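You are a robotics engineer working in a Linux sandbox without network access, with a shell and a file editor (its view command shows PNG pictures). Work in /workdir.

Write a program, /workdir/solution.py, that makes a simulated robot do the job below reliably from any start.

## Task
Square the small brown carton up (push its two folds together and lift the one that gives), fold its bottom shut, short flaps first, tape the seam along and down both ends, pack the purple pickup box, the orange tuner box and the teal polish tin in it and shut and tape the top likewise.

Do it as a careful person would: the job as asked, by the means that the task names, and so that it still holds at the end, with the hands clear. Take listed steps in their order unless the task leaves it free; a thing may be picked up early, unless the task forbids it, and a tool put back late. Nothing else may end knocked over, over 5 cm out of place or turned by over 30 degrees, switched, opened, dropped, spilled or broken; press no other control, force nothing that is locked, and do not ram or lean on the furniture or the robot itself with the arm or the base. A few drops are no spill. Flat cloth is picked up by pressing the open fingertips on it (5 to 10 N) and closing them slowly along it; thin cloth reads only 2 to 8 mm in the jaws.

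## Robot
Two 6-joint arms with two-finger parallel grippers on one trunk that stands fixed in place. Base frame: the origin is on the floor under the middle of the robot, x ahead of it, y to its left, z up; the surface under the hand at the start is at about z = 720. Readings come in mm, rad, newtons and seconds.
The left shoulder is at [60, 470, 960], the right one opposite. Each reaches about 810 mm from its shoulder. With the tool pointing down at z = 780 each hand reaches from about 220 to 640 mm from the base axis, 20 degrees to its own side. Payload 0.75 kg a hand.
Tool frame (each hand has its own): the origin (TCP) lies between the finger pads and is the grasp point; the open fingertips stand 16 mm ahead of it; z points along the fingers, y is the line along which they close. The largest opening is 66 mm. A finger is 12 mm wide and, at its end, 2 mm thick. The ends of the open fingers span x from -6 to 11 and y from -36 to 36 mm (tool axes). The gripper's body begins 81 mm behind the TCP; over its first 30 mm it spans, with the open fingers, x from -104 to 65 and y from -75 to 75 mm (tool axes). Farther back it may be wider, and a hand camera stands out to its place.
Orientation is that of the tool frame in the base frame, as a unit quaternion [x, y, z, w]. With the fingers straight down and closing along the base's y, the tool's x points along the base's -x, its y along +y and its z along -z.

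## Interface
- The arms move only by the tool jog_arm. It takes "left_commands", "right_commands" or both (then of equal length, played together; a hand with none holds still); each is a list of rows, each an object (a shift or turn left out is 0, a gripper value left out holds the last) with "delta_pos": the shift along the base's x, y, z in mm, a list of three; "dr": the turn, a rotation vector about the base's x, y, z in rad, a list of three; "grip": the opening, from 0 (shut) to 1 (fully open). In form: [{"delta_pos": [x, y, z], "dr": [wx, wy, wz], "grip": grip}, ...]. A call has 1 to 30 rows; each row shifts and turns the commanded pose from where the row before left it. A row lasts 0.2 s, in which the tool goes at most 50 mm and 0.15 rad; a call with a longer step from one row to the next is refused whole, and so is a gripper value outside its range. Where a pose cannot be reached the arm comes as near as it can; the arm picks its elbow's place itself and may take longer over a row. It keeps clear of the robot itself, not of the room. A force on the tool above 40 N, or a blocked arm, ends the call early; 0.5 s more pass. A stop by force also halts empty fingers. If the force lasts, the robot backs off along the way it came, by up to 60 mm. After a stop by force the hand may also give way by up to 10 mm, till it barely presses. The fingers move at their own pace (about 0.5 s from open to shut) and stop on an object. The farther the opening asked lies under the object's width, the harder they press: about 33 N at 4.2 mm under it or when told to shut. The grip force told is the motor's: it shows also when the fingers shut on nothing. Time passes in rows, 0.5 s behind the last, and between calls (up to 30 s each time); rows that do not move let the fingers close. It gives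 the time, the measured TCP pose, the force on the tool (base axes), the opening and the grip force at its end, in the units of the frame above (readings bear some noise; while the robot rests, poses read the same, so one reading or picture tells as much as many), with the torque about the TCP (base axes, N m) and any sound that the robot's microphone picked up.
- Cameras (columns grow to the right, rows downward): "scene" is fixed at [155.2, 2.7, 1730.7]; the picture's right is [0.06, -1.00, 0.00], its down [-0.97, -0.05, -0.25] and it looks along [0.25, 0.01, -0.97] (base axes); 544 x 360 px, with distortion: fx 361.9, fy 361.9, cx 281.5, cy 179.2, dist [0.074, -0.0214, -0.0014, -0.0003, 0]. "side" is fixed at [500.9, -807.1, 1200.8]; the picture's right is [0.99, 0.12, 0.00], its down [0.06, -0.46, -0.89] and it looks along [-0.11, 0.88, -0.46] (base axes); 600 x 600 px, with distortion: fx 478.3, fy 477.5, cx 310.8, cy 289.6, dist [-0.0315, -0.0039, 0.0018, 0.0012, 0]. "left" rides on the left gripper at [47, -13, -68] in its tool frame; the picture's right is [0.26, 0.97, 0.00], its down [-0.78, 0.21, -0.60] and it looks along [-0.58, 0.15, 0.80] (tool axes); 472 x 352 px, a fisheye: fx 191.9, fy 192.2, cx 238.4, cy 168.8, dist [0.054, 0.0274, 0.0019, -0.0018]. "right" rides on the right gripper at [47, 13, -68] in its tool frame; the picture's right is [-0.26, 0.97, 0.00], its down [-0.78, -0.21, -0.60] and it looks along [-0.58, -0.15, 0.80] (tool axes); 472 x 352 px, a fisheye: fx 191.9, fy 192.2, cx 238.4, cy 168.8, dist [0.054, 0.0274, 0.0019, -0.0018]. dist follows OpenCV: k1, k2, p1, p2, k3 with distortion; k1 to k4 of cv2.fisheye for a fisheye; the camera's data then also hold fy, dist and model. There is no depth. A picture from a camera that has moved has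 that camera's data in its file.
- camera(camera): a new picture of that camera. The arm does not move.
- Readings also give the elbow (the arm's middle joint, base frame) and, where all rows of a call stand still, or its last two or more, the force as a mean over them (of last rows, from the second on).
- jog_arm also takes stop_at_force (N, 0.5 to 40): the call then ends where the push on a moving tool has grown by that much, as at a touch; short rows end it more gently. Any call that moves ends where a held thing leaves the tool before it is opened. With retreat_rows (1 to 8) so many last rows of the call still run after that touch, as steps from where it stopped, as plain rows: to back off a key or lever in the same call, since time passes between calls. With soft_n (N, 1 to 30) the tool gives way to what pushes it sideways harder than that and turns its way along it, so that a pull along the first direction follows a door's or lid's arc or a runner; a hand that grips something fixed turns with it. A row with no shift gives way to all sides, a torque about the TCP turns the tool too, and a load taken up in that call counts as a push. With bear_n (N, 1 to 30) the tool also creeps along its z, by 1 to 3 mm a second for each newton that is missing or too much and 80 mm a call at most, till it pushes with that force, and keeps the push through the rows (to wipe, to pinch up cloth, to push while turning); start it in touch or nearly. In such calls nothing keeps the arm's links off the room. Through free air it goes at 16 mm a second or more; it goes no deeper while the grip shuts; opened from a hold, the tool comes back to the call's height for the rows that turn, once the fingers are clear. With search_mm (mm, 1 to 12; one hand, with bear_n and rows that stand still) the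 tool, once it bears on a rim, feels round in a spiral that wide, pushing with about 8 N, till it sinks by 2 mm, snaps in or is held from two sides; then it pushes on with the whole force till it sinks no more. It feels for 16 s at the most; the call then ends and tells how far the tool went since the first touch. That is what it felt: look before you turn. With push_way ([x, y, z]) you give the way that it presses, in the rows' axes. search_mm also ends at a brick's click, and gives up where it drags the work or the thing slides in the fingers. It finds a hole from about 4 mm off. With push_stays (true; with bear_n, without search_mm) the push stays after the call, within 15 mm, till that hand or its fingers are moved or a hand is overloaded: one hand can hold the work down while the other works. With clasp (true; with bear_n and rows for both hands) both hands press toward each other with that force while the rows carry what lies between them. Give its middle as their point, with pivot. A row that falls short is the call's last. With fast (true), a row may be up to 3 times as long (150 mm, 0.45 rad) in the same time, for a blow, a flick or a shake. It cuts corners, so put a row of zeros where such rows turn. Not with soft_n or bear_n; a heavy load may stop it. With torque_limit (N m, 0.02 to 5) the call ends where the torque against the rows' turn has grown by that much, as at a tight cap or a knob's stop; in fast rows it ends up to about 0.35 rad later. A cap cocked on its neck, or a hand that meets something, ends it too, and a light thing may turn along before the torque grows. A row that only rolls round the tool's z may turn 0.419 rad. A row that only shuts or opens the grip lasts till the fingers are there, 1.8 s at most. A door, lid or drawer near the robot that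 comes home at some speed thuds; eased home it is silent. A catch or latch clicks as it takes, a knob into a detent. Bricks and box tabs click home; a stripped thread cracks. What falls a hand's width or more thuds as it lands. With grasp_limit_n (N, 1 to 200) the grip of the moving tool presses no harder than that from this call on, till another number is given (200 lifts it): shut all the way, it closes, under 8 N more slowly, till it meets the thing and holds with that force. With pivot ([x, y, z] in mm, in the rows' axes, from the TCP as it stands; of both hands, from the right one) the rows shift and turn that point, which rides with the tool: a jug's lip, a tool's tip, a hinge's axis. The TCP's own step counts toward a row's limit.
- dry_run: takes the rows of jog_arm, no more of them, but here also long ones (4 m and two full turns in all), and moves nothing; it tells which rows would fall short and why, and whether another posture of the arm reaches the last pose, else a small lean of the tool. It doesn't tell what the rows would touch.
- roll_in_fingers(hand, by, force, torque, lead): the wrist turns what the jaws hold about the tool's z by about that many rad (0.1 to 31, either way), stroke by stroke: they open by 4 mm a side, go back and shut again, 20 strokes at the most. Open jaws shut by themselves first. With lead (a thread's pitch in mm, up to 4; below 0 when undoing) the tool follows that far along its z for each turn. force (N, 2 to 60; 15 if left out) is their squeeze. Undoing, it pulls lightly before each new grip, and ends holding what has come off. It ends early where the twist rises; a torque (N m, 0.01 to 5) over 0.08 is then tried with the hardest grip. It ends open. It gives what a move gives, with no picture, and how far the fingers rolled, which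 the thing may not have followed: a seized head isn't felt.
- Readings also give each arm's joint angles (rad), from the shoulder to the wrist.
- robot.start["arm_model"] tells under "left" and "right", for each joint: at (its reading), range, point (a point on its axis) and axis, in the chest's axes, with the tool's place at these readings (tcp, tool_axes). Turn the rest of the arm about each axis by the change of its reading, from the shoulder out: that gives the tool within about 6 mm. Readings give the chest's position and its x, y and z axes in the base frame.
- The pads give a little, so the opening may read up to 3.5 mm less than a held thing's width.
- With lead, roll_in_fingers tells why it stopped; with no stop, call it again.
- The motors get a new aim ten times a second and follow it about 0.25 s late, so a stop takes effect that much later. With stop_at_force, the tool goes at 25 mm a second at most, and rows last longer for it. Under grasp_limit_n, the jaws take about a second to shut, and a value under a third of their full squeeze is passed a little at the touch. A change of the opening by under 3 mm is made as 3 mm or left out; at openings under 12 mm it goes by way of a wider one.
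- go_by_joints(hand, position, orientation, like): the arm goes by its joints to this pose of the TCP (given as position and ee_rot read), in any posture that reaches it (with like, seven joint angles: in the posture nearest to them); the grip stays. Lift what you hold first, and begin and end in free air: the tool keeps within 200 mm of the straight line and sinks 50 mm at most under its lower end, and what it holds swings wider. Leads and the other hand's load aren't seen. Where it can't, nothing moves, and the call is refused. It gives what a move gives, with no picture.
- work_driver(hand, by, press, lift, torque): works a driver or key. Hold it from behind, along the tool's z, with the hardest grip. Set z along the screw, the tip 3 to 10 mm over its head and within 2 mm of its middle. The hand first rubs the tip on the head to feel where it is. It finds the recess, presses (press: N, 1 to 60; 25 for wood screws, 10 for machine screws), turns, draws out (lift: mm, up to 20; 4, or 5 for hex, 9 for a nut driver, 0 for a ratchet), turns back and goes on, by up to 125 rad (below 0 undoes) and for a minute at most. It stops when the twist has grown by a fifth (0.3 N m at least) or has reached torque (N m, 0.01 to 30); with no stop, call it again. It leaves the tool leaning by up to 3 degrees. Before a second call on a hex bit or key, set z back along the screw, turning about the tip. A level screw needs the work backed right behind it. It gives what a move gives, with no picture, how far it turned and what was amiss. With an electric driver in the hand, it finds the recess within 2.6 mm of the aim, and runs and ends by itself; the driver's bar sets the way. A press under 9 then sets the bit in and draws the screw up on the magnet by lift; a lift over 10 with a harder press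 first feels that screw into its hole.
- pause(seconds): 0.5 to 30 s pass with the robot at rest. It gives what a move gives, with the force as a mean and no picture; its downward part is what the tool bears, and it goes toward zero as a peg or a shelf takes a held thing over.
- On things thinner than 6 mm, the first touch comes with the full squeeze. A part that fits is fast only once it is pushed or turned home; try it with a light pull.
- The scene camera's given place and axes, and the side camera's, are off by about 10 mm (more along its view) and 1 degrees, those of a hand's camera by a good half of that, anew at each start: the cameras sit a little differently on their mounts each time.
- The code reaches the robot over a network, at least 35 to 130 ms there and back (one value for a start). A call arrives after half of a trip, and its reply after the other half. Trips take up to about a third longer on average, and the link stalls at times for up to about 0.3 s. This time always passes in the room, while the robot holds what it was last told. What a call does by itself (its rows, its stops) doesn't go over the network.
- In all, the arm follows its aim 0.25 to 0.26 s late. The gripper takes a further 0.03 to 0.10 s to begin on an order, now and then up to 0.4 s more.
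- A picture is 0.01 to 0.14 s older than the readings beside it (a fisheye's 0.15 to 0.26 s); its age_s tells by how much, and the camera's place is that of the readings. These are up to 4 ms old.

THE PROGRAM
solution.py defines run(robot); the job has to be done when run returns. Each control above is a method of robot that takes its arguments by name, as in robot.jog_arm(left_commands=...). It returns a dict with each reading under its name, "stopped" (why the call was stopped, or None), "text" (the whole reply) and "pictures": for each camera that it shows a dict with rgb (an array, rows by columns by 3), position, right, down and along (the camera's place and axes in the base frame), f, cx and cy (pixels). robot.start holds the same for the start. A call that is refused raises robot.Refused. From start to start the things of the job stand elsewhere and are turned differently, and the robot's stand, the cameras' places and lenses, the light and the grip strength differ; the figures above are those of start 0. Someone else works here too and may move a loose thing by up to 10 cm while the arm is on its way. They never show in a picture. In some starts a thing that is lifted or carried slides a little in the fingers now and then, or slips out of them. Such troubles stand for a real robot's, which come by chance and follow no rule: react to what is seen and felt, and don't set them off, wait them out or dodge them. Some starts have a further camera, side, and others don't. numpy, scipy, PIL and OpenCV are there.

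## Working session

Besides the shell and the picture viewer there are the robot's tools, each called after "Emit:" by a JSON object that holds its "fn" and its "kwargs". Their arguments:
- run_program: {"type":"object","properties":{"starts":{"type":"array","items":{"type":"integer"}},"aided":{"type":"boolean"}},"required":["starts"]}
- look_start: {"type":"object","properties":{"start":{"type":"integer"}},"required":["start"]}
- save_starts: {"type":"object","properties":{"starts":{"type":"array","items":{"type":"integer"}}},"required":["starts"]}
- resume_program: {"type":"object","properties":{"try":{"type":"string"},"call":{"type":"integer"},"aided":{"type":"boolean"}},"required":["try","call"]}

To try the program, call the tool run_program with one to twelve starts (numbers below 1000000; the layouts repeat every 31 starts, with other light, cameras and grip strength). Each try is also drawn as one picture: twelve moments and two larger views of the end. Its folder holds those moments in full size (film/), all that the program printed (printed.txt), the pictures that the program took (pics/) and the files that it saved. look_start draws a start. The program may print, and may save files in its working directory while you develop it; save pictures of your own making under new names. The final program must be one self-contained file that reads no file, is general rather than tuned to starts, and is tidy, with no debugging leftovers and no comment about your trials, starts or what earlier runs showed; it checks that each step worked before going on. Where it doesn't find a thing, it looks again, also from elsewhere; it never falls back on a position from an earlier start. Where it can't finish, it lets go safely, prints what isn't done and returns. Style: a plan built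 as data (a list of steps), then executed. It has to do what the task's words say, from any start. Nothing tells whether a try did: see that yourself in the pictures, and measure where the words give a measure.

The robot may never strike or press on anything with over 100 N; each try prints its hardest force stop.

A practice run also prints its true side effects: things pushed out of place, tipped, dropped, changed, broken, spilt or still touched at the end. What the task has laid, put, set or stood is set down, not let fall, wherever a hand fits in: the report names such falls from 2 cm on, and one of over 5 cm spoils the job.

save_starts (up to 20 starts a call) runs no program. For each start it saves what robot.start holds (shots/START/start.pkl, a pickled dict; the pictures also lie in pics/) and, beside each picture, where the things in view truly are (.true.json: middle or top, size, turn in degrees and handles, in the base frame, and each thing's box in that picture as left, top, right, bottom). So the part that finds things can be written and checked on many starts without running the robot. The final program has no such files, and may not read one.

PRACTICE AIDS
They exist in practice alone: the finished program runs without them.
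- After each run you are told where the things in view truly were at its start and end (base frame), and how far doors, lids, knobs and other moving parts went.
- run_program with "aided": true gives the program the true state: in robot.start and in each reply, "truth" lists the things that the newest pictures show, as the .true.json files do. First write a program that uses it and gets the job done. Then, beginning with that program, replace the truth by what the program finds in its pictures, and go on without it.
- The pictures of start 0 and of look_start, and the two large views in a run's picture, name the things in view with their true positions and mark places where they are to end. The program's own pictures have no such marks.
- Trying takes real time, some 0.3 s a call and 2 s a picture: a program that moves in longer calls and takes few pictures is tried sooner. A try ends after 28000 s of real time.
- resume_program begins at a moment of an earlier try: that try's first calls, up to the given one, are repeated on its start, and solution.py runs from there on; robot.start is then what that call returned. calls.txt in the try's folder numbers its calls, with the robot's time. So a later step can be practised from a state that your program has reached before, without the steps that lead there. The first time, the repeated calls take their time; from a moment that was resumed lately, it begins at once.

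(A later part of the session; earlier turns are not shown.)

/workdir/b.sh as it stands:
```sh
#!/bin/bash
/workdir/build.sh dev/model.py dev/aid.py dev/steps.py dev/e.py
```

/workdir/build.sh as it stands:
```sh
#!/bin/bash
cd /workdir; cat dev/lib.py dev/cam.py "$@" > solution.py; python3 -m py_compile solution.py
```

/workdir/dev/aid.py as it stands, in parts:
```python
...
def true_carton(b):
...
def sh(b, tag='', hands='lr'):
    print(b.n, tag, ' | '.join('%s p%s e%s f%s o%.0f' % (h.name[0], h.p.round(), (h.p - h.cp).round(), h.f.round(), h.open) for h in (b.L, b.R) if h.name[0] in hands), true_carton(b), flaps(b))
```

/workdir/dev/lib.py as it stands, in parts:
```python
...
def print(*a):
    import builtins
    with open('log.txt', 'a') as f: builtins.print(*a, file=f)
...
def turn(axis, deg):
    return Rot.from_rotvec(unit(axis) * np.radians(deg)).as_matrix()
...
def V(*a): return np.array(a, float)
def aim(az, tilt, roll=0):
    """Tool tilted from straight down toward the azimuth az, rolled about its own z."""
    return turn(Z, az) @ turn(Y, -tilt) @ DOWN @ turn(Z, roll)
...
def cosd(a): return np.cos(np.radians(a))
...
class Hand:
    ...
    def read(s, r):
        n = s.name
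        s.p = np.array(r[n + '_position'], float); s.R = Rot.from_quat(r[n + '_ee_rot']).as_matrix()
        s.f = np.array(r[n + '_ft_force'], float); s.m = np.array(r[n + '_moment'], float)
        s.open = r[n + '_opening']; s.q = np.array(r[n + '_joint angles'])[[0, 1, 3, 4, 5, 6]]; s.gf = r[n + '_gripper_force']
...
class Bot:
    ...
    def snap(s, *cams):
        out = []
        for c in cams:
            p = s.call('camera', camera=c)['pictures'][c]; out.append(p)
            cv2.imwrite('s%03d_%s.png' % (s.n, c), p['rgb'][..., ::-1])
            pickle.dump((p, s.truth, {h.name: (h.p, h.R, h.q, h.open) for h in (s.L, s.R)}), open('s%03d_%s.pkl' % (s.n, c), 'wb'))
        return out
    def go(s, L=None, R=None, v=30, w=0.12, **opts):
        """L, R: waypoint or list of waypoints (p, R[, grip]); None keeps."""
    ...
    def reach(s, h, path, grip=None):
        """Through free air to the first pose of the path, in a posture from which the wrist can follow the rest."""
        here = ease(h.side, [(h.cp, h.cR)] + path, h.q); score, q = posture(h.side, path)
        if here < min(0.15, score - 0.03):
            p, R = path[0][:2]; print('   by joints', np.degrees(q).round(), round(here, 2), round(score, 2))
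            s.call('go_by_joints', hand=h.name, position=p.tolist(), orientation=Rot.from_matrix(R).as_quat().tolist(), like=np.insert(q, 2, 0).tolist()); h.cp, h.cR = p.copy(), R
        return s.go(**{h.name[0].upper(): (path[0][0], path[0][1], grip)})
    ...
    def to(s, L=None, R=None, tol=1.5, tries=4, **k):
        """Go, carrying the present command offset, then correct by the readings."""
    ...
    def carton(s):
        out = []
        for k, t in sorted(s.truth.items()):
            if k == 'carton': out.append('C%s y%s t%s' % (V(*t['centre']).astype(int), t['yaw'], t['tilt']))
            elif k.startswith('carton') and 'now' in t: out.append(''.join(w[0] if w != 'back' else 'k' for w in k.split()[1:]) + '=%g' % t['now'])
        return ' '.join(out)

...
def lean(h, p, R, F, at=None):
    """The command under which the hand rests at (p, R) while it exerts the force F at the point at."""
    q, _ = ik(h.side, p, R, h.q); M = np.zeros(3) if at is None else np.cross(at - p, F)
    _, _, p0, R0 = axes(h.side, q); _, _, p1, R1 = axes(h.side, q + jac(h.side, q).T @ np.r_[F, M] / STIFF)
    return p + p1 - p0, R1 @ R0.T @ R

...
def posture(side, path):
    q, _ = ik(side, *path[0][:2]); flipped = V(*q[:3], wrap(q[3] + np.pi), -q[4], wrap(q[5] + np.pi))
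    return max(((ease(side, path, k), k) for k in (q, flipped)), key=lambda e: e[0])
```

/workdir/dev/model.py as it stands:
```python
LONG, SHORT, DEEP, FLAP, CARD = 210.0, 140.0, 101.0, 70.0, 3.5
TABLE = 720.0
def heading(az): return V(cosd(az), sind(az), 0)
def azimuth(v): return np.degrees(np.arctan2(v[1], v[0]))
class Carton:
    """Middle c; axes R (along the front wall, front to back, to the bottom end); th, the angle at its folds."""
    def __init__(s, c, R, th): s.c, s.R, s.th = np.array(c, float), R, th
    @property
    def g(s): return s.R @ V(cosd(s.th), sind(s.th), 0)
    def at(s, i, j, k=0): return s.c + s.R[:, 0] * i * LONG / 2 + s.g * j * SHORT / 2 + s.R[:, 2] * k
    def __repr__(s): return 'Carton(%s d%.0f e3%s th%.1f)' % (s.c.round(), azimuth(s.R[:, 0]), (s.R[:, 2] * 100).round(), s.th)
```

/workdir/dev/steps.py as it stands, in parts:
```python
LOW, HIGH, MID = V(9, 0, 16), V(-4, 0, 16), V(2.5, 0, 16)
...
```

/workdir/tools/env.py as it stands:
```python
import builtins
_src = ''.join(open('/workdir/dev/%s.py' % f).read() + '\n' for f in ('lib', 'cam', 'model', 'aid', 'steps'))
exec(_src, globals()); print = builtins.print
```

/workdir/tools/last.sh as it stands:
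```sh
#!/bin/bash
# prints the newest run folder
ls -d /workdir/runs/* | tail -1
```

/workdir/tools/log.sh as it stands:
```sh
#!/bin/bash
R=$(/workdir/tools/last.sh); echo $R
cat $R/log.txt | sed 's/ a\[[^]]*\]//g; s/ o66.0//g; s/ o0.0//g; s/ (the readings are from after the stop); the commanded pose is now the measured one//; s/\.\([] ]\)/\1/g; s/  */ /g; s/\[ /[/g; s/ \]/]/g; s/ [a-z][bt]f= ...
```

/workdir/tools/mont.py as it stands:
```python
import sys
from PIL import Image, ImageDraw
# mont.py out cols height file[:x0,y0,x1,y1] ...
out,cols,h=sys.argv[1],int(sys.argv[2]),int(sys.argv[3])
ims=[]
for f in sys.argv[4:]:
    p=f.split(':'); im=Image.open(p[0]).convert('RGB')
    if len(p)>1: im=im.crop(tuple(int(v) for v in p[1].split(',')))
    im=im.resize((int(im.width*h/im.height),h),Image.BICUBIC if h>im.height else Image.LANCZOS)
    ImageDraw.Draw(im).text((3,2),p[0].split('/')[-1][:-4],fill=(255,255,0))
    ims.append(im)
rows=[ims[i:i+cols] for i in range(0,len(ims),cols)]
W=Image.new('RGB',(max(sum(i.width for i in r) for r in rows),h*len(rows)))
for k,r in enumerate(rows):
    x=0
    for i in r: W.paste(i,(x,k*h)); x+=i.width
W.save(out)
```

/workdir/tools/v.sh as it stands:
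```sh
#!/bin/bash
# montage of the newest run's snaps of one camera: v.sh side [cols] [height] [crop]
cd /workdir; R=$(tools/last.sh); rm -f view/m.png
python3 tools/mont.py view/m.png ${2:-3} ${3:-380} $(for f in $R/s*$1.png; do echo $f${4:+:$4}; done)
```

Emit:
{"fn": "resume_program", "kwargs": {"try": "047_start8", "call": 261, "aided": true}}

```text
start 8: the program ran to its end; ended at 589 s after 15 calls; force stops 0; side effects: order carton right is still touched; order carton left is still touched; picture: runs/048_start8/film.png
truly, at the start (base frame, mm): small brown carton middle [357.0, -88.0, 722.0], turned -96.0 degrees; purple pickup box middle [477.0, 131.0, 749.0], turned -122.0 degrees; small brown carton inside top [313.0, -84.0, 793.0], turned -96.0 degrees; orange tuner box middle [399.0, 186.0, 751.0], turned -129.0 degrees; teal polish tin middle [322.0, 241.0, 754.0], turned -125.0 degrees; order board middle [399.0, 186.0, 724.0], turned -125.0 degrees; small brown carton left wall middle [361.0, -53.0, 728.0], turned to 2.0 degrees (shut 90.0, open 0.0); small brown carton left bottom flap middle [279.0, -45.0, 728.0], turned to 0.0 degrees (shut 90.0, open 0.0); small brown carton front bottom flap middle [271.0, -79.0, 722.0], turned to 0.0 degrees (shut 90.0, open 0.0); small brown carton left top flap middle [443.0, -62.0, 728.0], turned to 0.0 degrees (shut 90.0, open 0.0); small brown carton front top flap middle [443.0, -98.0, 722.0], turned to 0.0 degrees (shut 90.0, open 0.0); small brown carton back wall middle [342.0, -227.0, 731.0], turned to 178.0 degrees (shut 90.0, open 0.0); small brown carton back bottom flap middle [256.0, -218.0, 731.0], turned to 0.0 degrees (shut 90.0, open 0.0); small brown carton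 back top flap middle [428.0, -237.0, 731.0], turned to 0.0 degrees (shut 90.0, open 0.0); small brown carton right wall middle [338.0, -263.0, 724.0], turned to 2.0 degrees (shut 90.0, open 0.0); small brown carton right bottom flap middle [256.0, -254.0, 724.0], turned to -0.0 degrees (shut 90.0, open 0.0)
truly, at the end (base frame, mm): small brown carton middle [324.0, -150.0, 841.0], turned -80.0 degrees; purple pickup box middle [477.0, 131.0, 749.0], turned -122.0 degrees; small brown carton inside top [395.0, -137.0, 886.0], turned -80.0 degrees; orange tuner box middle [399.0, 186.0, 751.0], turned -129.0 degrees; teal polish tin middle [322.0, 241.0, 754.0], turned -125.0 degrees; small brown carton left wall middle [376.0, -32.0, 841.0], turned to 89.6 degrees (shut 90.0, open 0.0); small brown carton right wall middle [415.0, -242.0, 841.0], turned to 89.6 degrees (shut 90.0, open 0.0); small brown carton right bottom flap middle [408.0, -207.0, 888.0], turned to 89.9 degrees (shut 90.0, open 0.0); small brown carton left bottom flap middle [382.0, -67.0, 888.0], turned to 89.9 degrees (shut 90.0, open 0.0); small brown carton left top flap middle [376.0, -32.0, 759.0], turned to -0.0 degrees (shut 90.0, open 0.0); small brown carton right top flap middle [414.0, -242.0, 759.0], turned to 0.0 degrees (shut 90.0, open 0.0); small brown carton back bottom flap middle [431.0, -131.0, 892.0], turned to 90.2 degrees (shut 90.0, open 0.0); small brown carton front bottom flap middle [359.0, -143.0, 892.0], turned to 90.2 degrees (shut 90.0, open 0.0); small brown carton back wall middle [466.0, -124.0, 841.0], turned to 90.4 degrees (shut 90.0, open 0.0); small brown carton front top flap middle [325.0, -150.0, 755.0], turned to 1.2 degrees (shut 90.0, open 0.0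); small brown carton back top flap middle [465.0, -124.0, 755.0], turned to 0.4 degrees (shut 90.0, open 0.0)
truly, parts that move: small brown carton left wall turns from 90 (shut) to 0 (open) degrees: 2 at the start, 2 to 89.6 on the way, 89.6 at the end; small brown carton left bottom flap turns from 90 (shut) to 0 (open) degrees: 0 at the start, 0 to 90 on the way, 89.9 at the end; small brown carton front bottom flap turns from 90 (shut) to 0 (open) degrees: 0 at the start, 0 to 90.2 on the way, 90.2 at the end; small brown carton left top flap turns from 90 (shut) to 0 (open) degrees: 0 at the start, 0 to 0 on the way, -0 at the end; small brown carton front top flap turns from 90 (shut) to 0 (open) degrees: 0 at the start, 0 to 1.4 on the way, 1.2 at the end; small brown carton back wall turns from 90 (shut) to 0 (open) degrees: 178 at the start, 90.4 to 178 on the way, 90.4 at the end; small brown carton back bottom flap turns from 90 (shut) to 0 (open) degrees: 0 at the start, 0 to 90.3 on the way, 90.2 at the end; small brown carton back top flap turns from 90 (shut) to 0 (open) degrees: 0 at the start, 0 to 0.4 on the way, 0.4 at the end
```

```bash
cd /workdir; tools/log.sh; R=$(tools/last.sh); python3 tools/mont.py view/m.png 3 450 $R/s*.png
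```

```text
/workdir/runs/048_start8

262 z816 ph0 l p[368 -18 828] e[7 17 -16] f[-4 14 2] o0 | r p[416 -253 818] e[11 -21 3] f[4 -11 0] o66 Carton([394 -138 841] d-79 e3[-0 -0 100] th89.6) kb=90 fb=90 ft=1 lb=90 rb=90
263 z816 ph0 l p[372 -18 828] e[22 32 -26] f[-6 26 1] o0 | r p[417 -253 819] e[27 -45 0] f[5 -22 0] o66 Carton([394 -138 842] d-79 e3[0 -0 100] th89.6) kb=90 fb=90 ft=1 lb=90 rb=90
264 z866 ph0 l p[369 -15 858] e[20 32 -45] f[-4 20 -5] o0 | r p[416 -250 867] e[27 -43 -3] f[4 -20 -1] o66 Carton([394 -135 847] d-80 e3[-1 5 100] th89.6) kb=90 fb=90 ft=1 lb=90 rb=90
268 wait l p[370 -16 861] e[21 32 -42] f[-4 23 -3] o0 | r p[416 -251 868] e[27 -44 -2] f[6 -24 -2] o66 Carton([395 -135 846] d-80 e3[-1 5 100] th89.6) kb=90 fb=90 ft=1 lb=90 rb=90
269 z866 ph0 l p[370 -16 861] e[16 25 -36] f[-2 15 -3] o0 | r p[416 -251 868] e[18 -32 -0] f[5 -15 -1] o66 Carton([395 -135 846] d-79 e3[-1 5 100] th89.6) kb=90 fb=90 ft=1 lb=90 rb=90
270 f18 l p[371 -16 863] e[16 25 -35] f[-2 16 -2] o0 | r p[416 -251 868] e[18 -32 -0] f[5 -16 -0] o66 Carton([395 -136 846] d-79 e3[-1 4 100] th89.6) kb=90 fb=90 ft=1 lb=90 rb=90
271 z866 ph0 l p[371 -17 863] e[12 20 -32] f[-2 12 -1] o0 | r p[416 -252 868] e[13 -24 1] f[2 -12 -1] o66 Carton([395 -136 845] d-79 e3[-1 4 100] th89.6) kb=90 fb=90 ft=1 lb=90 rb=90
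272 f14 l p[371 -17 864] e[13 20 -31] f[-0 12 -2] o0 | r p[416 -252 868] e[13 -24 1] f[2 -13 -1] o66 Carton([395 -136 845] d-79 e3[-1 3 100] th89.6) kb=90 fb=90 ft=1 lb=90 rb=90
273 z866 ph0 l p[371 -17 864] e[9 15 -27] f[0 6 -1] o0 | r p[416 -252 868] e[9 -16 2] f[1 -9 -0] o66 Carton([395 -136 844] d-79 e3[-0 2 100] th89.6) kb=90 fb=90 ft=1 lb=90 rb=90
274 f10 l p[371 -17 865] e[9 15 -27] f[-0 8 -2] o0 | r p[417 -252 868] e[9 -16 3] f[2 -9 -1] o66 Carton([395 -137 843] d-79 e3[-0 2 100] th89.6) kb=90 fb=90 ft=1 lb=90 rb=90
275 z866 ph0 l p[370 -18 865] e[5 10 -24] f[-0 5 -0] o0 | r p[417 -253 868] e[4 -8 3] f[1 -5 -0] o66 Carton([395 -137 841] d-80 e3[0 -0 100] th89.6) kb=90 fb=90 ft=1 lb=90 rb=90
276 f6 l p[370 -18 866] e[5 10 -23] f[-0 5 -1] o0 | r p[417 -253 868] e[4 -9 3] f[1 -6 -1] o66 Carton([395 -137 841] d-80 e3[0 -0 100] th89.6) kb=90 fb=90 ft=1 lb=90 rb=90
```

View /workdir/view/m.png

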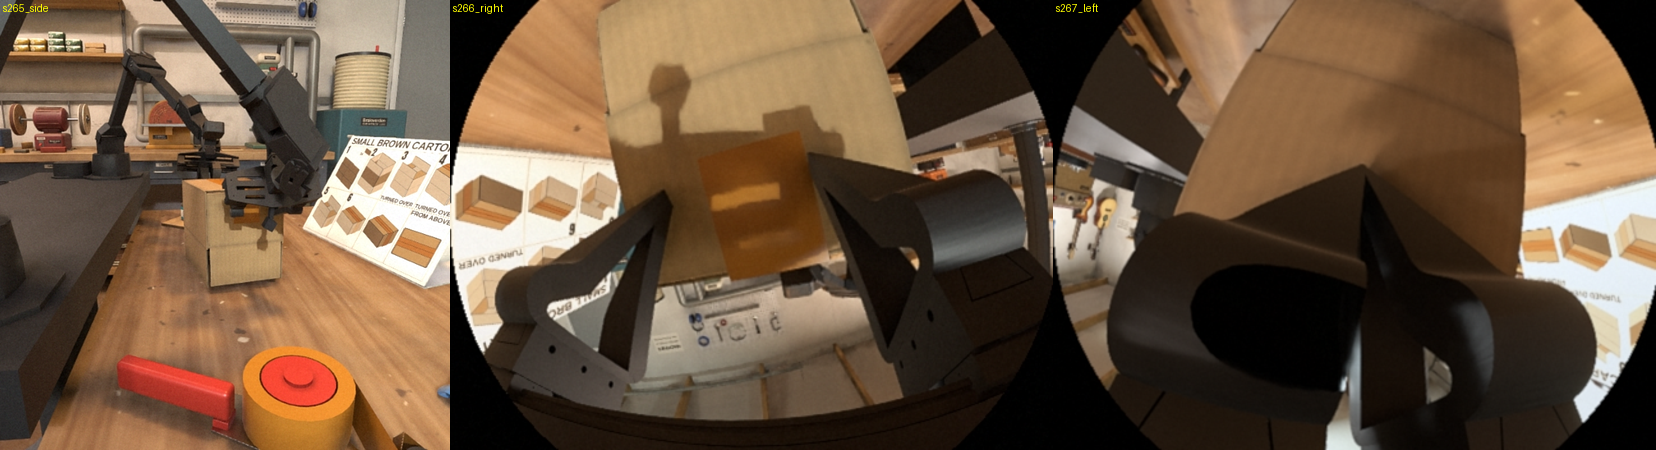

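```bash
cd /workdir; cat > dev/e.py <<'E'
RESUME=(47,261)
def main(b):
    L, R = b.L, b.R; m = true_carton(b); az = azimuth(m.R[:, 0]); d = heading(az)
    def trial(tl, tr, gl, gr, z=830, roll=0):
        m = true_carton(b); az = azimuth(m.R[:, 0]); d = heading(az)
        def poses(z, half, f):
            Rl = aim(-85, tl); Rr = aim(az + 180, tr, roll); o = V(*m.c[:2], z); pr, pl = o + d * half, o - d * half
            return (*lean(L, pl - Rl @ HIGH, Rl, d * f, pl), gl), (*lean(R, pr - Rr @ HIGH, Rr, -d * f, pr), gr)
        l, r = poses(z, 130, 0); b.to(L=l, R=r, tries=3); offs = [(h.cp - h.p) for h in (L, R)]
        def run(z, f, half=108, **k):
            l, r = poses(z, half, f); b.go(L=(l[0] + offs[0], *l[1:]), R=(r[0] + offs[1], *r[1:]), **k)
        run(z, 0, 112, v=5); run(z, 15, v=4); run(z + 40, 15, v=10); sh(b, 'T %s' % [tl, tr, gl, gr]); b.snap('side'); run(z - 5, 15, v=10); run(z, 0, 130, v=8)
    trial(48, 55, 0, 0); trial(48, 80, 0, 0); trial(78, 80, 0, 0); trial(78, 80, 1, 1)
E
./b.sh
```

```text
(no output)
```

Emit:
{"fn": "resume_program", "kwargs": {"try": "047_start8", "call": 261, "aided": true}}

```text
start 8: the program ran to its end; ended at 614 s after 36 calls; force stops 0; side effects: none; picture: runs/049_start8/film.png
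truly, at the start (base frame, mm): small brown carton middle [357.0, -88.0, 722.0], turned -96.0 degrees; purple pickup box middle [477.0, 131.0, 749.0], turned -122.0 degrees; small brown carton inside top [313.0, -84.0, 793.0], turned -96.0 degrees; orange tuner box middle [399.0, 186.0, 751.0], turned -129.0 degrees; teal polish tin middle [322.0, 241.0, 754.0], turned -125.0 degrees; order board middle [399.0, 186.0, 724.0], turned -125.0 degrees; small brown carton left wall middle [361.0, -53.0, 728.0], turned to 2.0 degrees (shut 90.0, open 0.0); small brown carton left bottom flap middle [279.0, -45.0, 728.0], turned to 0.0 degrees (shut 90.0, open 0.0); small brown carton front bottom flap middle [271.0, -79.0, 722.0], turned to 0.0 degrees (shut 90.0, open 0.0); small brown carton left top flap middle [443.0, -62.0, 728.0], turned to 0.0 degrees (shut 90.0, open 0.0); small brown carton front top flap middle [443.0, -98.0, 722.0], turned to 0.0 degrees (shut 90.0, open 0.0); small brown carton back wall middle [342.0, -227.0, 731.0], turned to 178.0 degrees (shut 90.0, open 0.0); small brown carton back bottom flap middle [256.0, -218.0, 731.0], turned to 0.0 degrees (shut 90.0, open 0.0); small brown carton back top flap middle [428.0, -237.0, 731.0], turned to 0.0 degrees (shut 90.0, open 0.0); small brown carton right wall middle [338.0, -263.0, 724.0], turned to 2.0 degrees (shut 90.0, open 0.0); small brown carton right bottom flap middle [256.0, -254.0, 724.0], turned to -0.0 degrees (shut 90.0, open 0.0)
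truly, at the end (base frame, mm): small brown carton middle [314.0, -167.0, 841.0], turned -73.0 degrees; purple pickup box middle [477.0, 131.0, 749.0], turned -122.0 degrees; small brown carton inside top [383.0, -146.0, 886.0], turned -73.0 degrees; orange tuner box middle [399.0, 186.0, 751.0], turned -129.0 degrees; teal polish tin middle [322.0, 241.0, 754.0], turned -125.0 degrees; small brown carton left wall middle [352.0, -44.0, 841.0], turned to 89.6 degrees (shut 90.0, open 0.0); small brown carton right wall middle [415.0, -248.0, 841.0], turned to 89.6 degrees (shut 90.0, open 0.0); small brown carton left top flap middle [352.0, -44.0, 759.0], turned to -0.0 degrees (shut 90.0, open 0.0); small brown carton right top flap middle [414.0, -248.0, 759.0], turned to 0.0 degrees (shut 90.0, open 0.0); small brown carton left bottom flap middle [362.0, -78.0, 888.0], turned to 89.9 degrees (shut 90.0, open 0.0); small brown carton right bottom flap middle [404.0, -214.0, 888.0], turned to 89.9 degrees (shut 90.0, open 0.0); small brown carton back bottom flap middle [418.0, -136.0, 892.0], turned to 90.2 degrees (shut 90.0, open 0.0); small brown carton back wall middle [452.0, -126.0, 841.0], turned to 90.4 degrees (shut 90.0, open 0.0); small brown carton front bottom flap middle [349.0, -156.0, 892.0], turned to 90.2 degrees (shut 90.0, open 0.0); small brown carton front top flap middle [315.0, -167.0, 755.0], turned to 0.5 degrees (shut 90.0, open 0.0); small brown carton back top flap middle [452.0, -126.0, 755.0], turned to 1.0 degrees (shut 90.0, open 0.0)
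truly, parts that move: small brown carton left wall turns from 90 (shut) to 0 (open) degrees: 2 at the start, 2 to 89.6 on the way, 89.6 at the end; small brown carton left bottom flap turns from 90 (shut) to 0 (open) degrees: 0 at the start, 0 to 90 on the way, 89.9 at the end; small brown carton front bottom flap turns from 90 (shut) to 0 (open) degrees: 0 at the start, 0 to 90.2 on the way, 90.2 at the end; small brown carton left top flap turns from 90 (shut) to 0 (open) degrees: 0 at the start, 0 to 0 on the way, -0 at the end; small brown carton front top flap turns from 90 (shut) to 0 (open) degrees: 0 at the start, 0 to 1.3 on the way, 0.5 at the end; small brown carton back wall turns from 90 (shut) to 0 (open) degrees: 178 at the start, 90.4 to 178 on the way, 90.4 at the end; small brown carton back bottom flap turns from 90 (shut) to 0 (open) degrees: 0 at the start, 0 to 90.3 on the way, 90.2 at the end; small brown carton back top flap turns from 90 (shut) to 0 (open) degrees: 0 at the start, 0 to 1.3 on the way, 1 at the end
```

```bash
cd /workdir; tools/log.sh; tools/v.sh side 4 380 100,100,500,450
```

```text
/workdir/runs/049_start8

267 T [48, 55, 0, 0] l p[367 -20 872] e[7 17 -36] f[-2 10 -2] o0 | r p[422 -253 874] e[16 -27 -4] f[4 -10 -3] o0 Carton([390 -140 842] d-74 e3[-0 0 100] th89.6) kb=90 fb=90 ft=1 lb=90 rb=90
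276 T [48, 80, 0, 0] l p[356 -26 873] e[4 15 -35] f[-3 11 -3] o0 | r p[424 -254 859] e[17 -24 -2] f[6 -11 -2] o0 Carton([386 -143 871] d-70 e3[-1 3 100] th89.6) kb=90 fb=90 lb=90 rb=90
285 T [78, 80, 0, 0] l p[353 -25 872] e[6 11 -26] f[-3 11 -2] o0 | r p[425 -258 858] e[20 -28 -3] f[7 -12 -5] o0 Carton([389 -146 878] d-72 e3[1 -2 100] th89.6) kb=90 fb=90 lb=90 rb=90
294 T [78, 80, 1, 1] l p[359 -21 868] e[17 16 -30] f[-1 12 -4] o66 | r p[424 -262 868] e[20 -29 -2] f[7 -14 -3] o66 Carton([393 -148 880] d-75 e3[-1 2 100] th89.6) kb=90 fb=90 lb=90 rb=90
```

View /workdir/view/m.png

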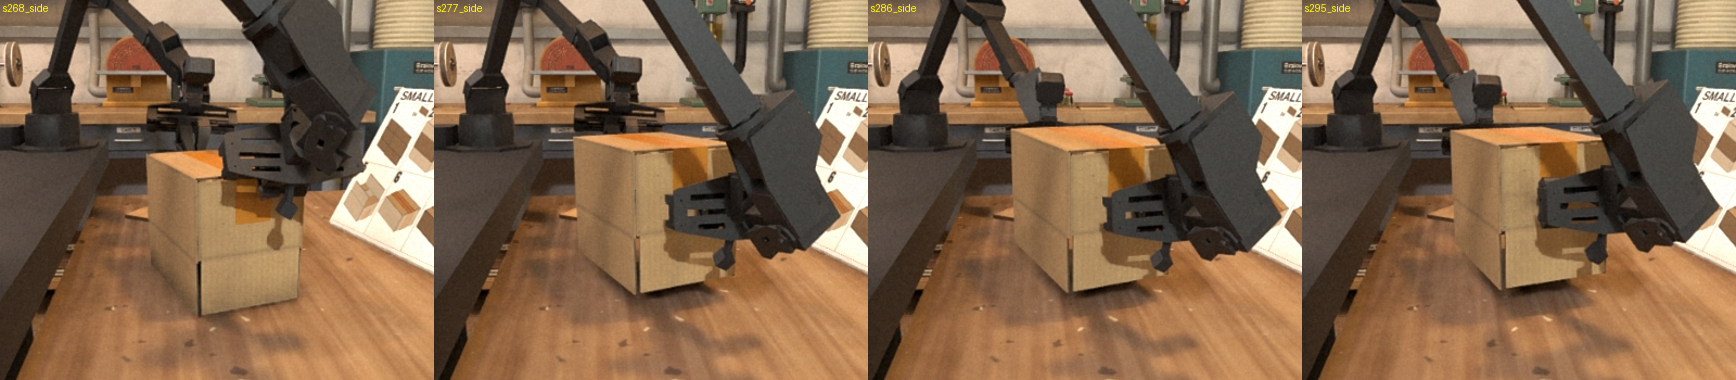

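```bash
cd /workdir; sed -i 's/^    trial(48, 55, 0, 0); .*/    trial(48, 80, 0, 0); trial(48, 55, 0, 0); trial(48, 68, 0, 0); trial(48, 55, 0, 1); trial(30, 80, 0, 1); trial(48, 40, 0, 1)/' dev/e.py; ./b.sh
```

```text
(no output)
```

Emit:
{"fn": "resume_program", "kwargs": {"try": "047_start8", "call": 261, "aided": true}}

```text
start 8: the program ran to its end; ended at 640 s after 54 calls; force stops 0; side effects: none; picture: runs/050_start8/film.png
truly, at the start (base frame, mm): small brown carton middle [357.0, -88.0, 722.0], turned -96.0 degrees; purple pickup box middle [477.0, 131.0, 749.0], turned -122.0 degrees; small brown carton inside top [313.0, -84.0, 793.0], turned -96.0 degrees; orange tuner box middle [399.0, 186.0, 751.0], turned -129.0 degrees; teal polish tin middle [322.0, 241.0, 754.0], turned -125.0 degrees; order board middle [399.0, 186.0, 724.0], turned -125.0 degrees; small brown carton left wall middle [361.0, -53.0, 728.0], turned to 2.0 degrees (shut 90.0, open 0.0); small brown carton left bottom flap middle [279.0, -45.0, 728.0], turned to 0.0 degrees (shut 90.0, open 0.0); small brown carton front bottom flap middle [271.0, -79.0, 722.0], turned to 0.0 degrees (shut 90.0, open 0.0); small brown carton left top flap middle [443.0, -62.0, 728.0], turned to 0.0 degrees (shut 90.0, open 0.0); small brown carton front top flap middle [443.0, -98.0, 722.0], turned to 0.0 degrees (shut 90.0, open 0.0); small brown carton back wall middle [342.0, -227.0, 731.0], turned to 178.0 degrees (shut 90.0, open 0.0); small brown carton back bottom flap middle [256.0, -218.0, 731.0], turned to 0.0 degrees (shut 90.0, open 0.0); small brown carton back top flap middle [428.0, -237.0, 731.0], turned to 0.0 degrees (shut 90.0, open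 0.0); small brown carton right wall middle [338.0, -263.0, 724.0], turned to 2.0 degrees (shut 90.0, open 0.0); small brown carton right bottom flap middle [256.0, -254.0, 724.0], turned to -0.0 degrees (shut 90.0, open 0.0)
truly, at the end (base frame, mm): small brown carton middle [324.0, -154.0, 841.0], turned -75.0 degrees; purple pickup box middle [477.0, 131.0, 749.0], turned -122.0 degrees; small brown carton inside top [393.0, -135.0, 886.0], turned -75.0 degrees; orange tuner box middle [399.0, 186.0, 751.0], turned -129.0 degrees; teal polish tin middle [322.0, 241.0, 754.0], turned -125.0 degrees; small brown carton left wall middle [366.0, -32.0, 841.0], turned to 89.6 degrees (shut 90.0, open 0.0); small brown carton right wall middle [421.0, -239.0, 841.0], turned to 89.6 degrees (shut 90.0, open 0.0); small brown carton left bottom flap middle [375.0, -67.0, 888.0], turned to 89.8 degrees (shut 90.0, open 0.0); small brown carton right bottom flap middle [412.0, -204.0, 888.0], turned to 89.8 degrees (shut 90.0, open 0.0); small brown carton left top flap middle [365.0, -32.0, 759.0], turned to -0.0 degrees (shut 90.0, open 0.0); small brown carton right top flap middle [421.0, -239.0, 759.0], turned to 0.0 degrees (shut 90.0, open 0.0); small brown carton front bottom flap middle [358.0, -145.0, 892.0], turned to 90.1 degrees (shut 90.0, open 0.0); small brown carton back bottom flap middle [428.0, -127.0, 892.0], turned to 90.2 degrees (shut 90.0, open 0.0); small brown carton back wall middle [463.0, -117.0, 841.0], turned to 90.4 degrees (shut 90.0, open 0.0); small brown carton front top flap middle [324.0, -154.0, 755.0], turned to 1.1 degrees (shut 90.0, open 0.0); small brown carton back top flap middle [462.0, -117.0, 755.0], turned to 0.4 degrees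 (shut 90.0, open 0.0)
truly, parts that move: small brown carton left wall turns from 90 (shut) to 0 (open) degrees: 2 at the start, 2 to 89.6 on the way, 89.6 at the end; small brown carton left bottom flap turns from 90 (shut) to 0 (open) degrees: 0 at the start, 0 to 90 on the way, 89.8 at the end; small brown carton front bottom flap turns from 90 (shut) to 0 (open) degrees: 0 at the start, 0 to 90.2 on the way, 90.1 at the end; small brown carton left top flap turns from 90 (shut) to 0 (open) degrees: 0 at the start, 0 to 0 on the way, -0 at the end; small brown carton front top flap turns from 90 (shut) to 0 (open) degrees: 0 at the start, 0 to 1.3 on the way, 1.1 at the end; small brown carton back wall turns from 90 (shut) to 0 (open) degrees: 178 at the start, 90.4 to 178 on the way, 90.4 at the end; small brown carton back bottom flap turns from 90 (shut) to 0 (open) degrees: 0 at the start, 0 to 90.3 on the way, 90.2 at the end; small brown carton back top flap turns from 90 (shut) to 0 (open) degrees: 0 at the start, 0 to 1.4 on the way, 0.4 at the end
```

```bash
cd /workdir; tools/log.sh
```

```text
/workdir/runs/050_start8

267 T [48, 80, 0, 0] l p[364 -22 871] e[5 16 -36] f[-2 9 -2] o0 | r p[421 -253 859] e[16 -22 -2] f[6 -9 -4] o0 Carton([389 -140 870] d-73 e3[-1 4 100] th89.6) kb=90 fb=90 ft=1 lb=90 rb=90
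276 T [48, 55, 0, 0] l p[359 -26 874] e[7 17 -38] f[-5 12 -2] o0 | r p[420 -256 876] e[18 -30 -3] f[4 -12 -2] o0 Carton([386 -144 842] d-72 e3[-0 0 100] th89.6) kb=90 fb=90 ft=1 lb=90 rb=90
285 T [48, 68, 0, 0] l p[350 -30 876] e[1 14 -37] f[-3 11 -2] o0 | r p[425 -256 866] e[18 -25 0] f[8 -12 -3] o0 Carton([383 -146 841] d-69 e3[0 -0 100] th89.6) kb=90 fb=90 ft=1 lb=90 rb=90
294 T [48, 55, 0, 1] l p[350 -29 874] e[4 14 -37] f[-3 12 -2] o0 | r p[426 -256 873] e[15 -29 -5] f[4 -13 -2] o66 Carton([387 -144 842] d-72 e3[-0 0 100] th89.6) kb=90 fb=90 ft=1 lb=90 rb=90
303 T [30, 80, 0, 1] l p[349 -34 871] e[4 15 -34] f[-4 11 -2] o0 | r p[425 -255 857] e[14 -23 -3] f[7 -12 -4] o66 Carton([391 -141 868] d-73 e3[-1 6 100] th89.6) kb=90 fb=90 ft=1 lb=90 rb=90
312 T [48, 40, 0, 1] l p[362 -22 874] e[10 20 -37] f[-3 14 -2] o0 | r p[425 -253 878] e[19 -35 -6] f[4 -14 -2] o66 Carton([392 -139 842] d-76 e3[-0 1 100] th89.6) kb=90 fb=90 ft=1 lb=90 rb=90
```

```bash
cd /workdir
python3 - <<'E'
import re
s=open('/workdir/dev/e.py').read()
s=s.replace("l, r = poses(z, 130, 0); b.to","l, r = poses(z, 130, 0)\n        if roll and (R.R[:, 0] @ r[1][:, 0]) < 0.5: b.go(R=(R.cp + d * 30 + Z * 110, None)); b.reach(R, [(r[0] + Z * 100, r[1]), r])\n        b.to")
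s=s.replace("pr - Rr @ HIGH","pr - Rr @ (LOW if roll == 180 else HIGH)")
s=re.sub(r"    trial\(48, 80, 0, 0\);.*","    trial(48, 75, 0, 1); trial(48, 78, 0, 0, 835, 90); trial(48, 68, 0, 0, 835, 90); trial(48, 55, 0, 0, 835, 90); trial(48, 78, 0, 1, 845, 180); trial(48, 68, 0, 1, 845, 180); trial(48, 55, 0, 1, 845, 180)",s)
s=s.replace("[tl, tr, gl, gr]","[tl, tr, gl, gr, roll]")
open('/workdir/dev/e.py','w').write(s)
E
./b.sh
```

```text
(no output)
```

Emit:
{"fn": "resume_program", "kwargs": {"try": "047_start8", "call": 261, "aided": true}}

```text
start 8: the program ran to its end; ended at 660 s after 67 calls; force stops 0; side effects: none; picture: runs/051_start8/film.png
truly, at the start (base frame, mm): small brown carton middle [357.0, -88.0, 722.0], turned -96.0 degrees; purple pickup box middle [477.0, 131.0, 749.0], turned -122.0 degrees; small brown carton inside top [313.0, -84.0, 793.0], turned -96.0 degrees; orange tuner box middle [399.0, 186.0, 751.0], turned -129.0 degrees; teal polish tin middle [322.0, 241.0, 754.0], turned -125.0 degrees; order board middle [399.0, 186.0, 724.0], turned -125.0 degrees; small brown carton left wall middle [361.0, -53.0, 728.0], turned to 2.0 degrees (shut 90.0, open 0.0); small brown carton left bottom flap middle [279.0, -45.0, 728.0], turned to 0.0 degrees (shut 90.0, open 0.0); small brown carton front bottom flap middle [271.0, -79.0, 722.0], turned to 0.0 degrees (shut 90.0, open 0.0); small brown carton left top flap middle [443.0, -62.0, 728.0], turned to 0.0 degrees (shut 90.0, open 0.0); small brown carton front top flap middle [443.0, -98.0, 722.0], turned to 0.0 degrees (shut 90.0, open 0.0); small brown carton back wall middle [342.0, -227.0, 731.0], turned to 178.0 degrees (shut 90.0, open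 0.0); small brown carton back bottom flap middle [256.0, -218.0, 731.0], turned to 0.0 degrees (shut 90.0, open 0.0); small brown carton back top flap middle [428.0, -237.0, 731.0], turned to 0.0 degrees (shut 90.0, open 0.0); small brown carton right wall middle [338.0, -263.0, 724.0], turned to 2.0 degrees (shut 90.0, open 0.0); small brown carton right bottom flap middle [256.0, -254.0, 724.0], turned to -0.0 degrees (shut 90.0, open 0.0)
truly, at the end (base frame, mm): small brown carton middle [348.0, -147.0, 841.0], turned -93.0 degrees; purple pickup box middle [477.0, 131.0, 749.0], turned -122.0 degrees; small brown carton inside top [420.0, -151.0, 886.0], turned -93.0 degrees; orange tuner box middle [399.0, 186.0, 751.0], turned -129.0 degrees; teal polish tin middle [322.0, 241.0, 754.0], turned -125.0 degrees; small brown carton left wall middle [426.0, -45.0, 841.0], turned to 89.6 degrees (shut 90.0, open 0.0); small brown carton right wall middle [414.0, -259.0, 841.0], turned to 89.6 degrees (shut 90.0, open 0.0); small brown carton left bottom flap middle [424.0, -81.0, 888.0], turned to 89.8 degrees (shut 90.0, open 0.0); small brown carton right bottom flap middle [416.0, -223.0, 888.0], turned to 89.8 degrees (shut 90.0, open 0.0); small brown carton left top flap middle [426.0, -45.0, 759.0], turned to -0.0 degrees (shut 90.0, open 0.0); small brown carton right top flap middle [413.0, -258.0, 759.0], turned to 0.0 degrees (shut 90.0, open 0.0); small brown carton front bottom flap middle [384.0, -149.0, 892.0], turned to 90.1 degrees (shut 90.0, open 0.0); small brown carton back bottom flap middle [456.0, -154.0, 892.0], turned to 90.2 degrees (shut 90.0, open 0.0); small brown carton back wall middle [491.0, -156.0, 841.0], turned to 90.4 degrees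 (shut 90.0, open 0.0); small brown carton front top flap middle [348.0, -147.0, 755.0], turned to -0.1 degrees (shut 90.0, open 0.0); small brown carton back top flap middle [491.0, -156.0, 755.0], turned to 1.0 degrees (shut 90.0, open 0.0)
truly, parts that move: small brown carton left wall turns from 90 (shut) to 0 (open) degrees: 2 at the start, 2 to 89.6 on the way, 89.6 at the end; small brown carton left bottom flap turns from 90 (shut) to 0 (open) degrees: 0 at the start, 0 to 90 on the way, 89.8 at the end; small brown carton front bottom flap turns from 90 (shut) to 0 (open) degrees: 0 at the start, 0 to 90.2 on the way, 90.1 at the end; small brown carton left top flap turns from 90 (shut) to 0 (open) degrees: 0 at the start, 0 to 0 on the way, -0 at the end; small brown carton front top flap turns from 90 (shut) to 0 (open) degrees: 0 at the start, -0.5 to 1.3 on the way, -0.1 at the end; small brown carton back wall turns from 90 (shut) to 0 (open) degrees: 178 at the start, 90.4 to 178 on the way, 90.4 at the end; small brown carton back bottom flap turns from 90 (shut) to 0 (open) degrees: 0 at the start, 0 to 90.3 on the way, 90.2 at the end; small brown carton back top flap turns from 90 (shut) to 0 (open) degrees: 0 at the start, 0 to 1.9 on the way, 1 at the end
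```

```bash
cd /workdir; tools/log.sh | sed 's/kb=90.*//'; tools/v.sh side 4 330 100,100,550,480
```

```text
/workdir/runs/051_start8

267 T [48, 75, 0, 1, 0] l p[369 -19 871] e[11 20 -37] f[-1 11 -3] o0 | r p[421 -252 861] e[16 -23 -1] f[6 -11 -3] o66 Carton([399 -137 870] d-79 e3[-0 5 100] th89.6) 
278 T [48, 78, 0, 0, 90] l p[375 -21 882] e[15 21 -36] f[-3 11 -3] o0 | r p[416 -255 869] e[16 -23 -0] f[5 -12 -3] o0 Carton([399 -140 873] d-79 e3[0 3 100] th89.6) 
287 T [48, 68, 0, 0, 90] l p[374 -21 874] e[14 20 -36] f[-2 10 -2] o0 | r p[411 -256 876] e[12 -20 -1] f[5 -10 -2] o0 Carton([395 -140 842] d-80 e3[0 0 100] th89.6) 
296 T [48, 55, 0, 0, 90] l p[379 -22 872] e[16 21 -39] f[-1 12 -3] o0 | r p[412 -257 880] e[10 -23 -5] f[2 -14 -3] o0 Carton([398 -142 844] d-81 e3[-0 2 100] th89.6) 
307 T [48, 78, 0, 1, 180] l p[382 -26 889] e[16 20 -36] f[-0 11 -2] o0 | r p[417 -263 871] e[12 -21 -1] f[3 -12 -3] o66 Carton([410 -145 873] d-86 e3[-0 4 100] th89.6) 
316 T [48, 68, 0, 1, 180] l p[397 -27 887] e[22 23 -37] f[0 12 -2] o0 | r p[415 -267 876] e[11 -21 -0] f[3 -11 -2] o66 Carton([413 -148 841] d-90 e3[0 -0 100] th89.6) 
325 T [48, 55, 0, 1, 180] l p[411 -28 882] e[27 28 -38] f[2 12 -3] o0 | r p[414 -270 879] e[7 -20 -4] f[-1 -12 -2] o66 Carton([418 -150 842] d-94 e3[0 1 100] th89.6) 
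```

View /workdir/view/m.png

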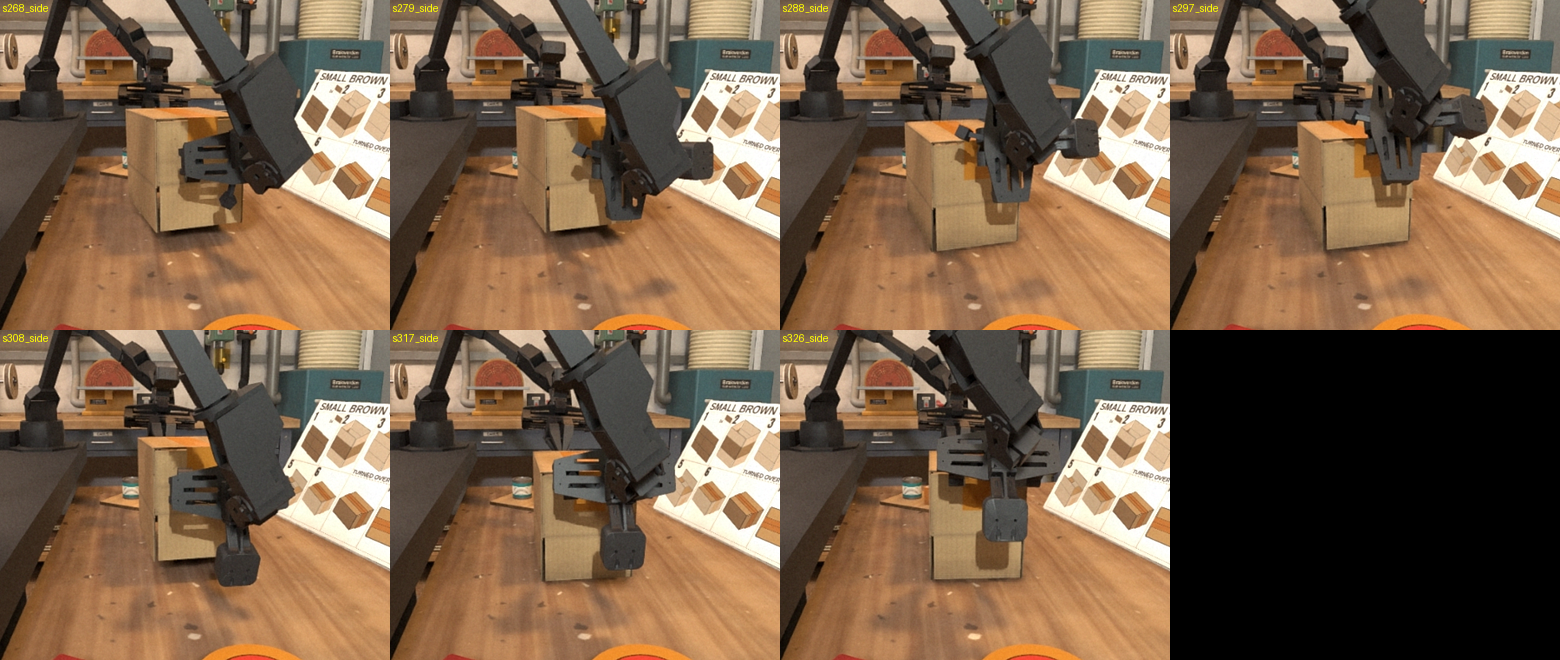

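```bash
cd /workdir
cat > /tmp/a.py <<'E'
exec(open('/workdir/tools/env.py').read())
for c in ((360,-100),(390,-135),(420,-135),(390,-180),(440,-100)):
  for az in (-40,-50,-60,-70,-80):
    d=heading(az); out=[]
    for roll,sg in ((90,1),(90,-1),(-90,1),(-90,-1)):
        def pose(z,ph,half=108):
            Rr=turn(d,sg*ph)@aim(az+180,90-10*cosd(ph),roll); return V(*c,z)+d*half-Rr@MID,Rr
        if pose(850,90)[1][2,0]>0: continue
        path=[pose(825,0,135),pose(825,0),pose(860,0)]+[pose(860,p) for p in range(10,181,10)]+[pose(800,180),pose(800,180,135)]
        s,q=posture(-1,path); out.append('%d/%d %.2f %s'%(roll,sg,s,np.degrees(q).round()))
    print(c,az,out)
E
python3 /tmp/a.py
```

```text
(360, -100) -40 ['90/1 -0.36 [  15.   77.   33. -114. -118.  150.]', '-90/-1 -0.36 [  14.   76.   37. -115. -118.  -32.]']
(360, -100) -50 ['90/1 -0.18 [  11.   63.   63. -116. -106.  137.]', '-90/-1 -0.18 [  11.   63.   65. -116. -106.  -44.]']
(360, -100) -60 ['90/1 -0.03 [   8.   55.   83. -113.  -97.  129.]', '-90/-1 -0.03 [   8.   54.   84. -113.  -96.  -52.]']
(360, -100) -70 ['90/1 0.10 [   6.   48.  100. -107.  -89.  121.]', '-90/-1 0.10 [   6.   48.  101. -107.  -89.  -60.]']
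(360, -100) -80 ['90/1 0.19 [  4.  43. 114. -99. -83. 113.]', '-90/-1 0.19 [  4.  43. 116. -99. -83. -68.]']
(390, -135) -40 ['90/1 -0.49 [  11.   88.   11. -109. -126.  161.]', '-90/-1 -0.49 [  10.   88.   11. -110. -126.  -19.]']
(390, -135) -50 ['90/1 -0.27 [   7.   69.   52. -117. -112.  141.]', '-90/-1 -0.27 [   7.   67.   54. -117. -112.  -40.]']
(390, -135) -60 ['90/1 -0.11 [   4.   58.   74. -115. -101.  132.]', '-90/-1 -0.11 [   4.   58.   76. -116. -101.  -49.]']
(390, -135) -70 ['90/1 0.03 [   1.   51.   92. -111.  -93.  125.]', '-90/-1 0.03 [   1.   51.   93. -111.  -93.  -56.]']
(390, -135) -80 ['90/1 0.14 [  -1.   45.  107. -104.  -86.  117.]', '-90/-1 0.14 [  -1.   45.  109. -104.  -86.  -64.]']
(420, -135) -40 ['90/1 -0.50 [  10.   87.   11. -109. -127.  161.]', '-90/-1 -0.50 [  10.   87.   11. -110. -127.  -19.]']
(420, -135) -50 ['90/1 -0.34 [   7.   79.   30. -112. -117.  153.]', '-90/-1 -0.34 [   7.   77.   35. -114. -116.  -30.]']
(420, -135) -60 ['90/1 -0.15 [   4.   64.   63. -114. -104.  138.]', '-90/-1 -0.15 [   4.   63.   65. -115. -104.  -43.]']
(420, -135) -70 ['90/1 0.00 [   1.   55.   83. -111.  -95.  130.]', '-90/-1 0.00 [   1.   54.   84. -111.  -95.  -51.]']
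(420, -135) -80 ['90/1 0.12 [  -1.   48.  100. -105.  -87.  122.]', '-90/-1 0.12 [  -1.   48.  101. -105.  -87.  -59.]']
(390, -180) -40 ['90/1 -0.53 [   7.   88.   11. -111. -130.  159.]', '-90/-1 -0.53 [   6.   88.   11. -112. -130.  -21.]']
(390, -180) -50 ['90/1 -0.32 [   3.   68.   54. -120. -115.  138.]', '-90/-1 -0.32 [   2.   67.   56. -121. -114.  -43.]']
(390, -180) -60 ['90/1 -0.16 [  -1.   58.   75. -119. -105.  130.]', '-90/-1 -0.16 [  -1.   58.   76. -120. -104.  -51.]']
(390, -180) -70 ['90/1 -0.03 [  -5.   51.   92. -116.  -96.  124.]', '-90/-1 -0.03 [  -5.   51.   93. -116.  -96.  -57.]']
(390, -180) -80 ['90/1 0.09 [  -8.   46.  107. -110.  -89.  116.]', '-90/-1 0.09 [  -8.   45.  108. -110.  -89.  -64.]']
(440, -100) -40 ['90/1 -0.72 [ 13.  87.  11.  72. 124. -17.]', '-90/-1 -0.76 [  13.   87.   11. -108. -124.  -18.]']
(440, -100) -50 ['90/1 -0.41 [  10.   88.   11. -106. -117.  164.]', '-90/-1 -0.41 [  10.   88.   11. -106. -118.  -16.]']
(440, -100) -60 ['90/1 -0.14 [   7.   69.   52. -111. -104.  145.]', '-90/-1 -0.14 [   7.   68.   54. -111. -104.  -36.]']
(440, -100) -70 ['90/1 0.03 [   5.   58.   76. -108.  -94.  135.]', '-90/-1 0.03 [   5.   57.   77. -108.  -94.  -46.]']
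(440, -100) -80 ['90/1 0.16 [   4.   50.   94. -101.  -86.  126.]', '-90/-1 0.16 [   4.   50.   95. -101.  -85.  -55.]']
```

```bash
cd /workdir; sed -i 's/if pose(850,90)\[1\]\[2,0\]>0: continue/if pose(850,90)[1][2,0]<0: continue/; s/860/905/g; s/for az in (-40,-50,-60,-70,-80)/for az in (-45,-55,-65)/' /tmp/a.py; python3 /tmp/a.py
```

```text
(360, -100) -45 ['90/-1 -0.08 [ 13.  69.  51.  64. 112. -38.]', '-90/1 -0.10 [ 13.  68.  53.  63. 111. 141.]']
(360, -100) -55 ['90/-1 0.09 [ 10.  59.  74.  65. 101. -47.]', '-90/1 0.08 [ 10.  58.  75.  65. 101. 132.]']
(360, -100) -65 ['90/-1 0.22 [  7.  51.  92.  70.  93. -55.]', '-90/1 0.21 [  7.  51.  93.  70.  92. 124.]']
(390, -135) -45 ['90/-1 -0.21 [  9.  76.  35.  65. 118. -31.]', '-90/1 -0.25 [  9.  75.  39.  64. 118. 147.]']
(390, -135) -55 ['90/-1 0.02 [  6.  63.  64.  63. 106. -44.]', '-90/1 0.01 [  5.  62.  66.  63. 106. 135.]']
(390, -135) -65 ['90/-1 0.16 [  3.  55.  84.  66.  97. -51.]', '-90/1 0.15 [  2.  54.  85.  66.  97. 128.]']
(420, -135) -45 ['90/-1 -0.41 [  9.  88.  11.  72. 123. -18.]', '-90/1 -0.41 [  8.  88.  11.  71. 124. 162.]']
(420, -135) -55 ['90/-1 -0.09 [  5.  70.  50.  65. 110. -36.]', '-90/1 -0.11 [  5.  68.  52.  65. 110. 142.]']
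(420, -135) -65 ['90/-1 0.09 [  2.  59.  73.  67.  99. -46.]', '-90/1 0.08 [  2.  58.  75.  67.  99. 133.]']
(390, -180) -45 ['90/-1 -0.18 [  5.  74.  40.  61. 121. -36.]', '-90/1 -0.20 [  4.  73.  42.  60. 120. 143.]']
(390, -180) -55 ['90/-1 0.03 [  1.  63.  65.  60. 109. -46.]', '-90/1 0.01 [  0.  62.  67.  59. 109. 133.]']
(390, -180) -65 ['90/-1 0.16 [ -3.  55.  83.  62. 100. -53.]', '-90/1 0.15 [ -3.  54.  85.  62. 100. 126.]']
(440, -100) -45 ['90/-1 -0.48 [ 11.  87.  11.  73. 121. -16.]', '-90/1 -0.52 [ 11.  87.  11.  73. 121. 163.]']
(440, -100) -55 ['90/-1 -0.23 [  8.  78.  32.  70. 111. -26.]', '-90/1 -0.28 [  8.  76.  36.  70. 110. 152.]']
(440, -100) -65 ['90/-1 0.03 [  6.  63.  65.  70.  99. -41.]', '-90/1 0.01 [  6.  62.  67.  70.  98. 138.]']
```

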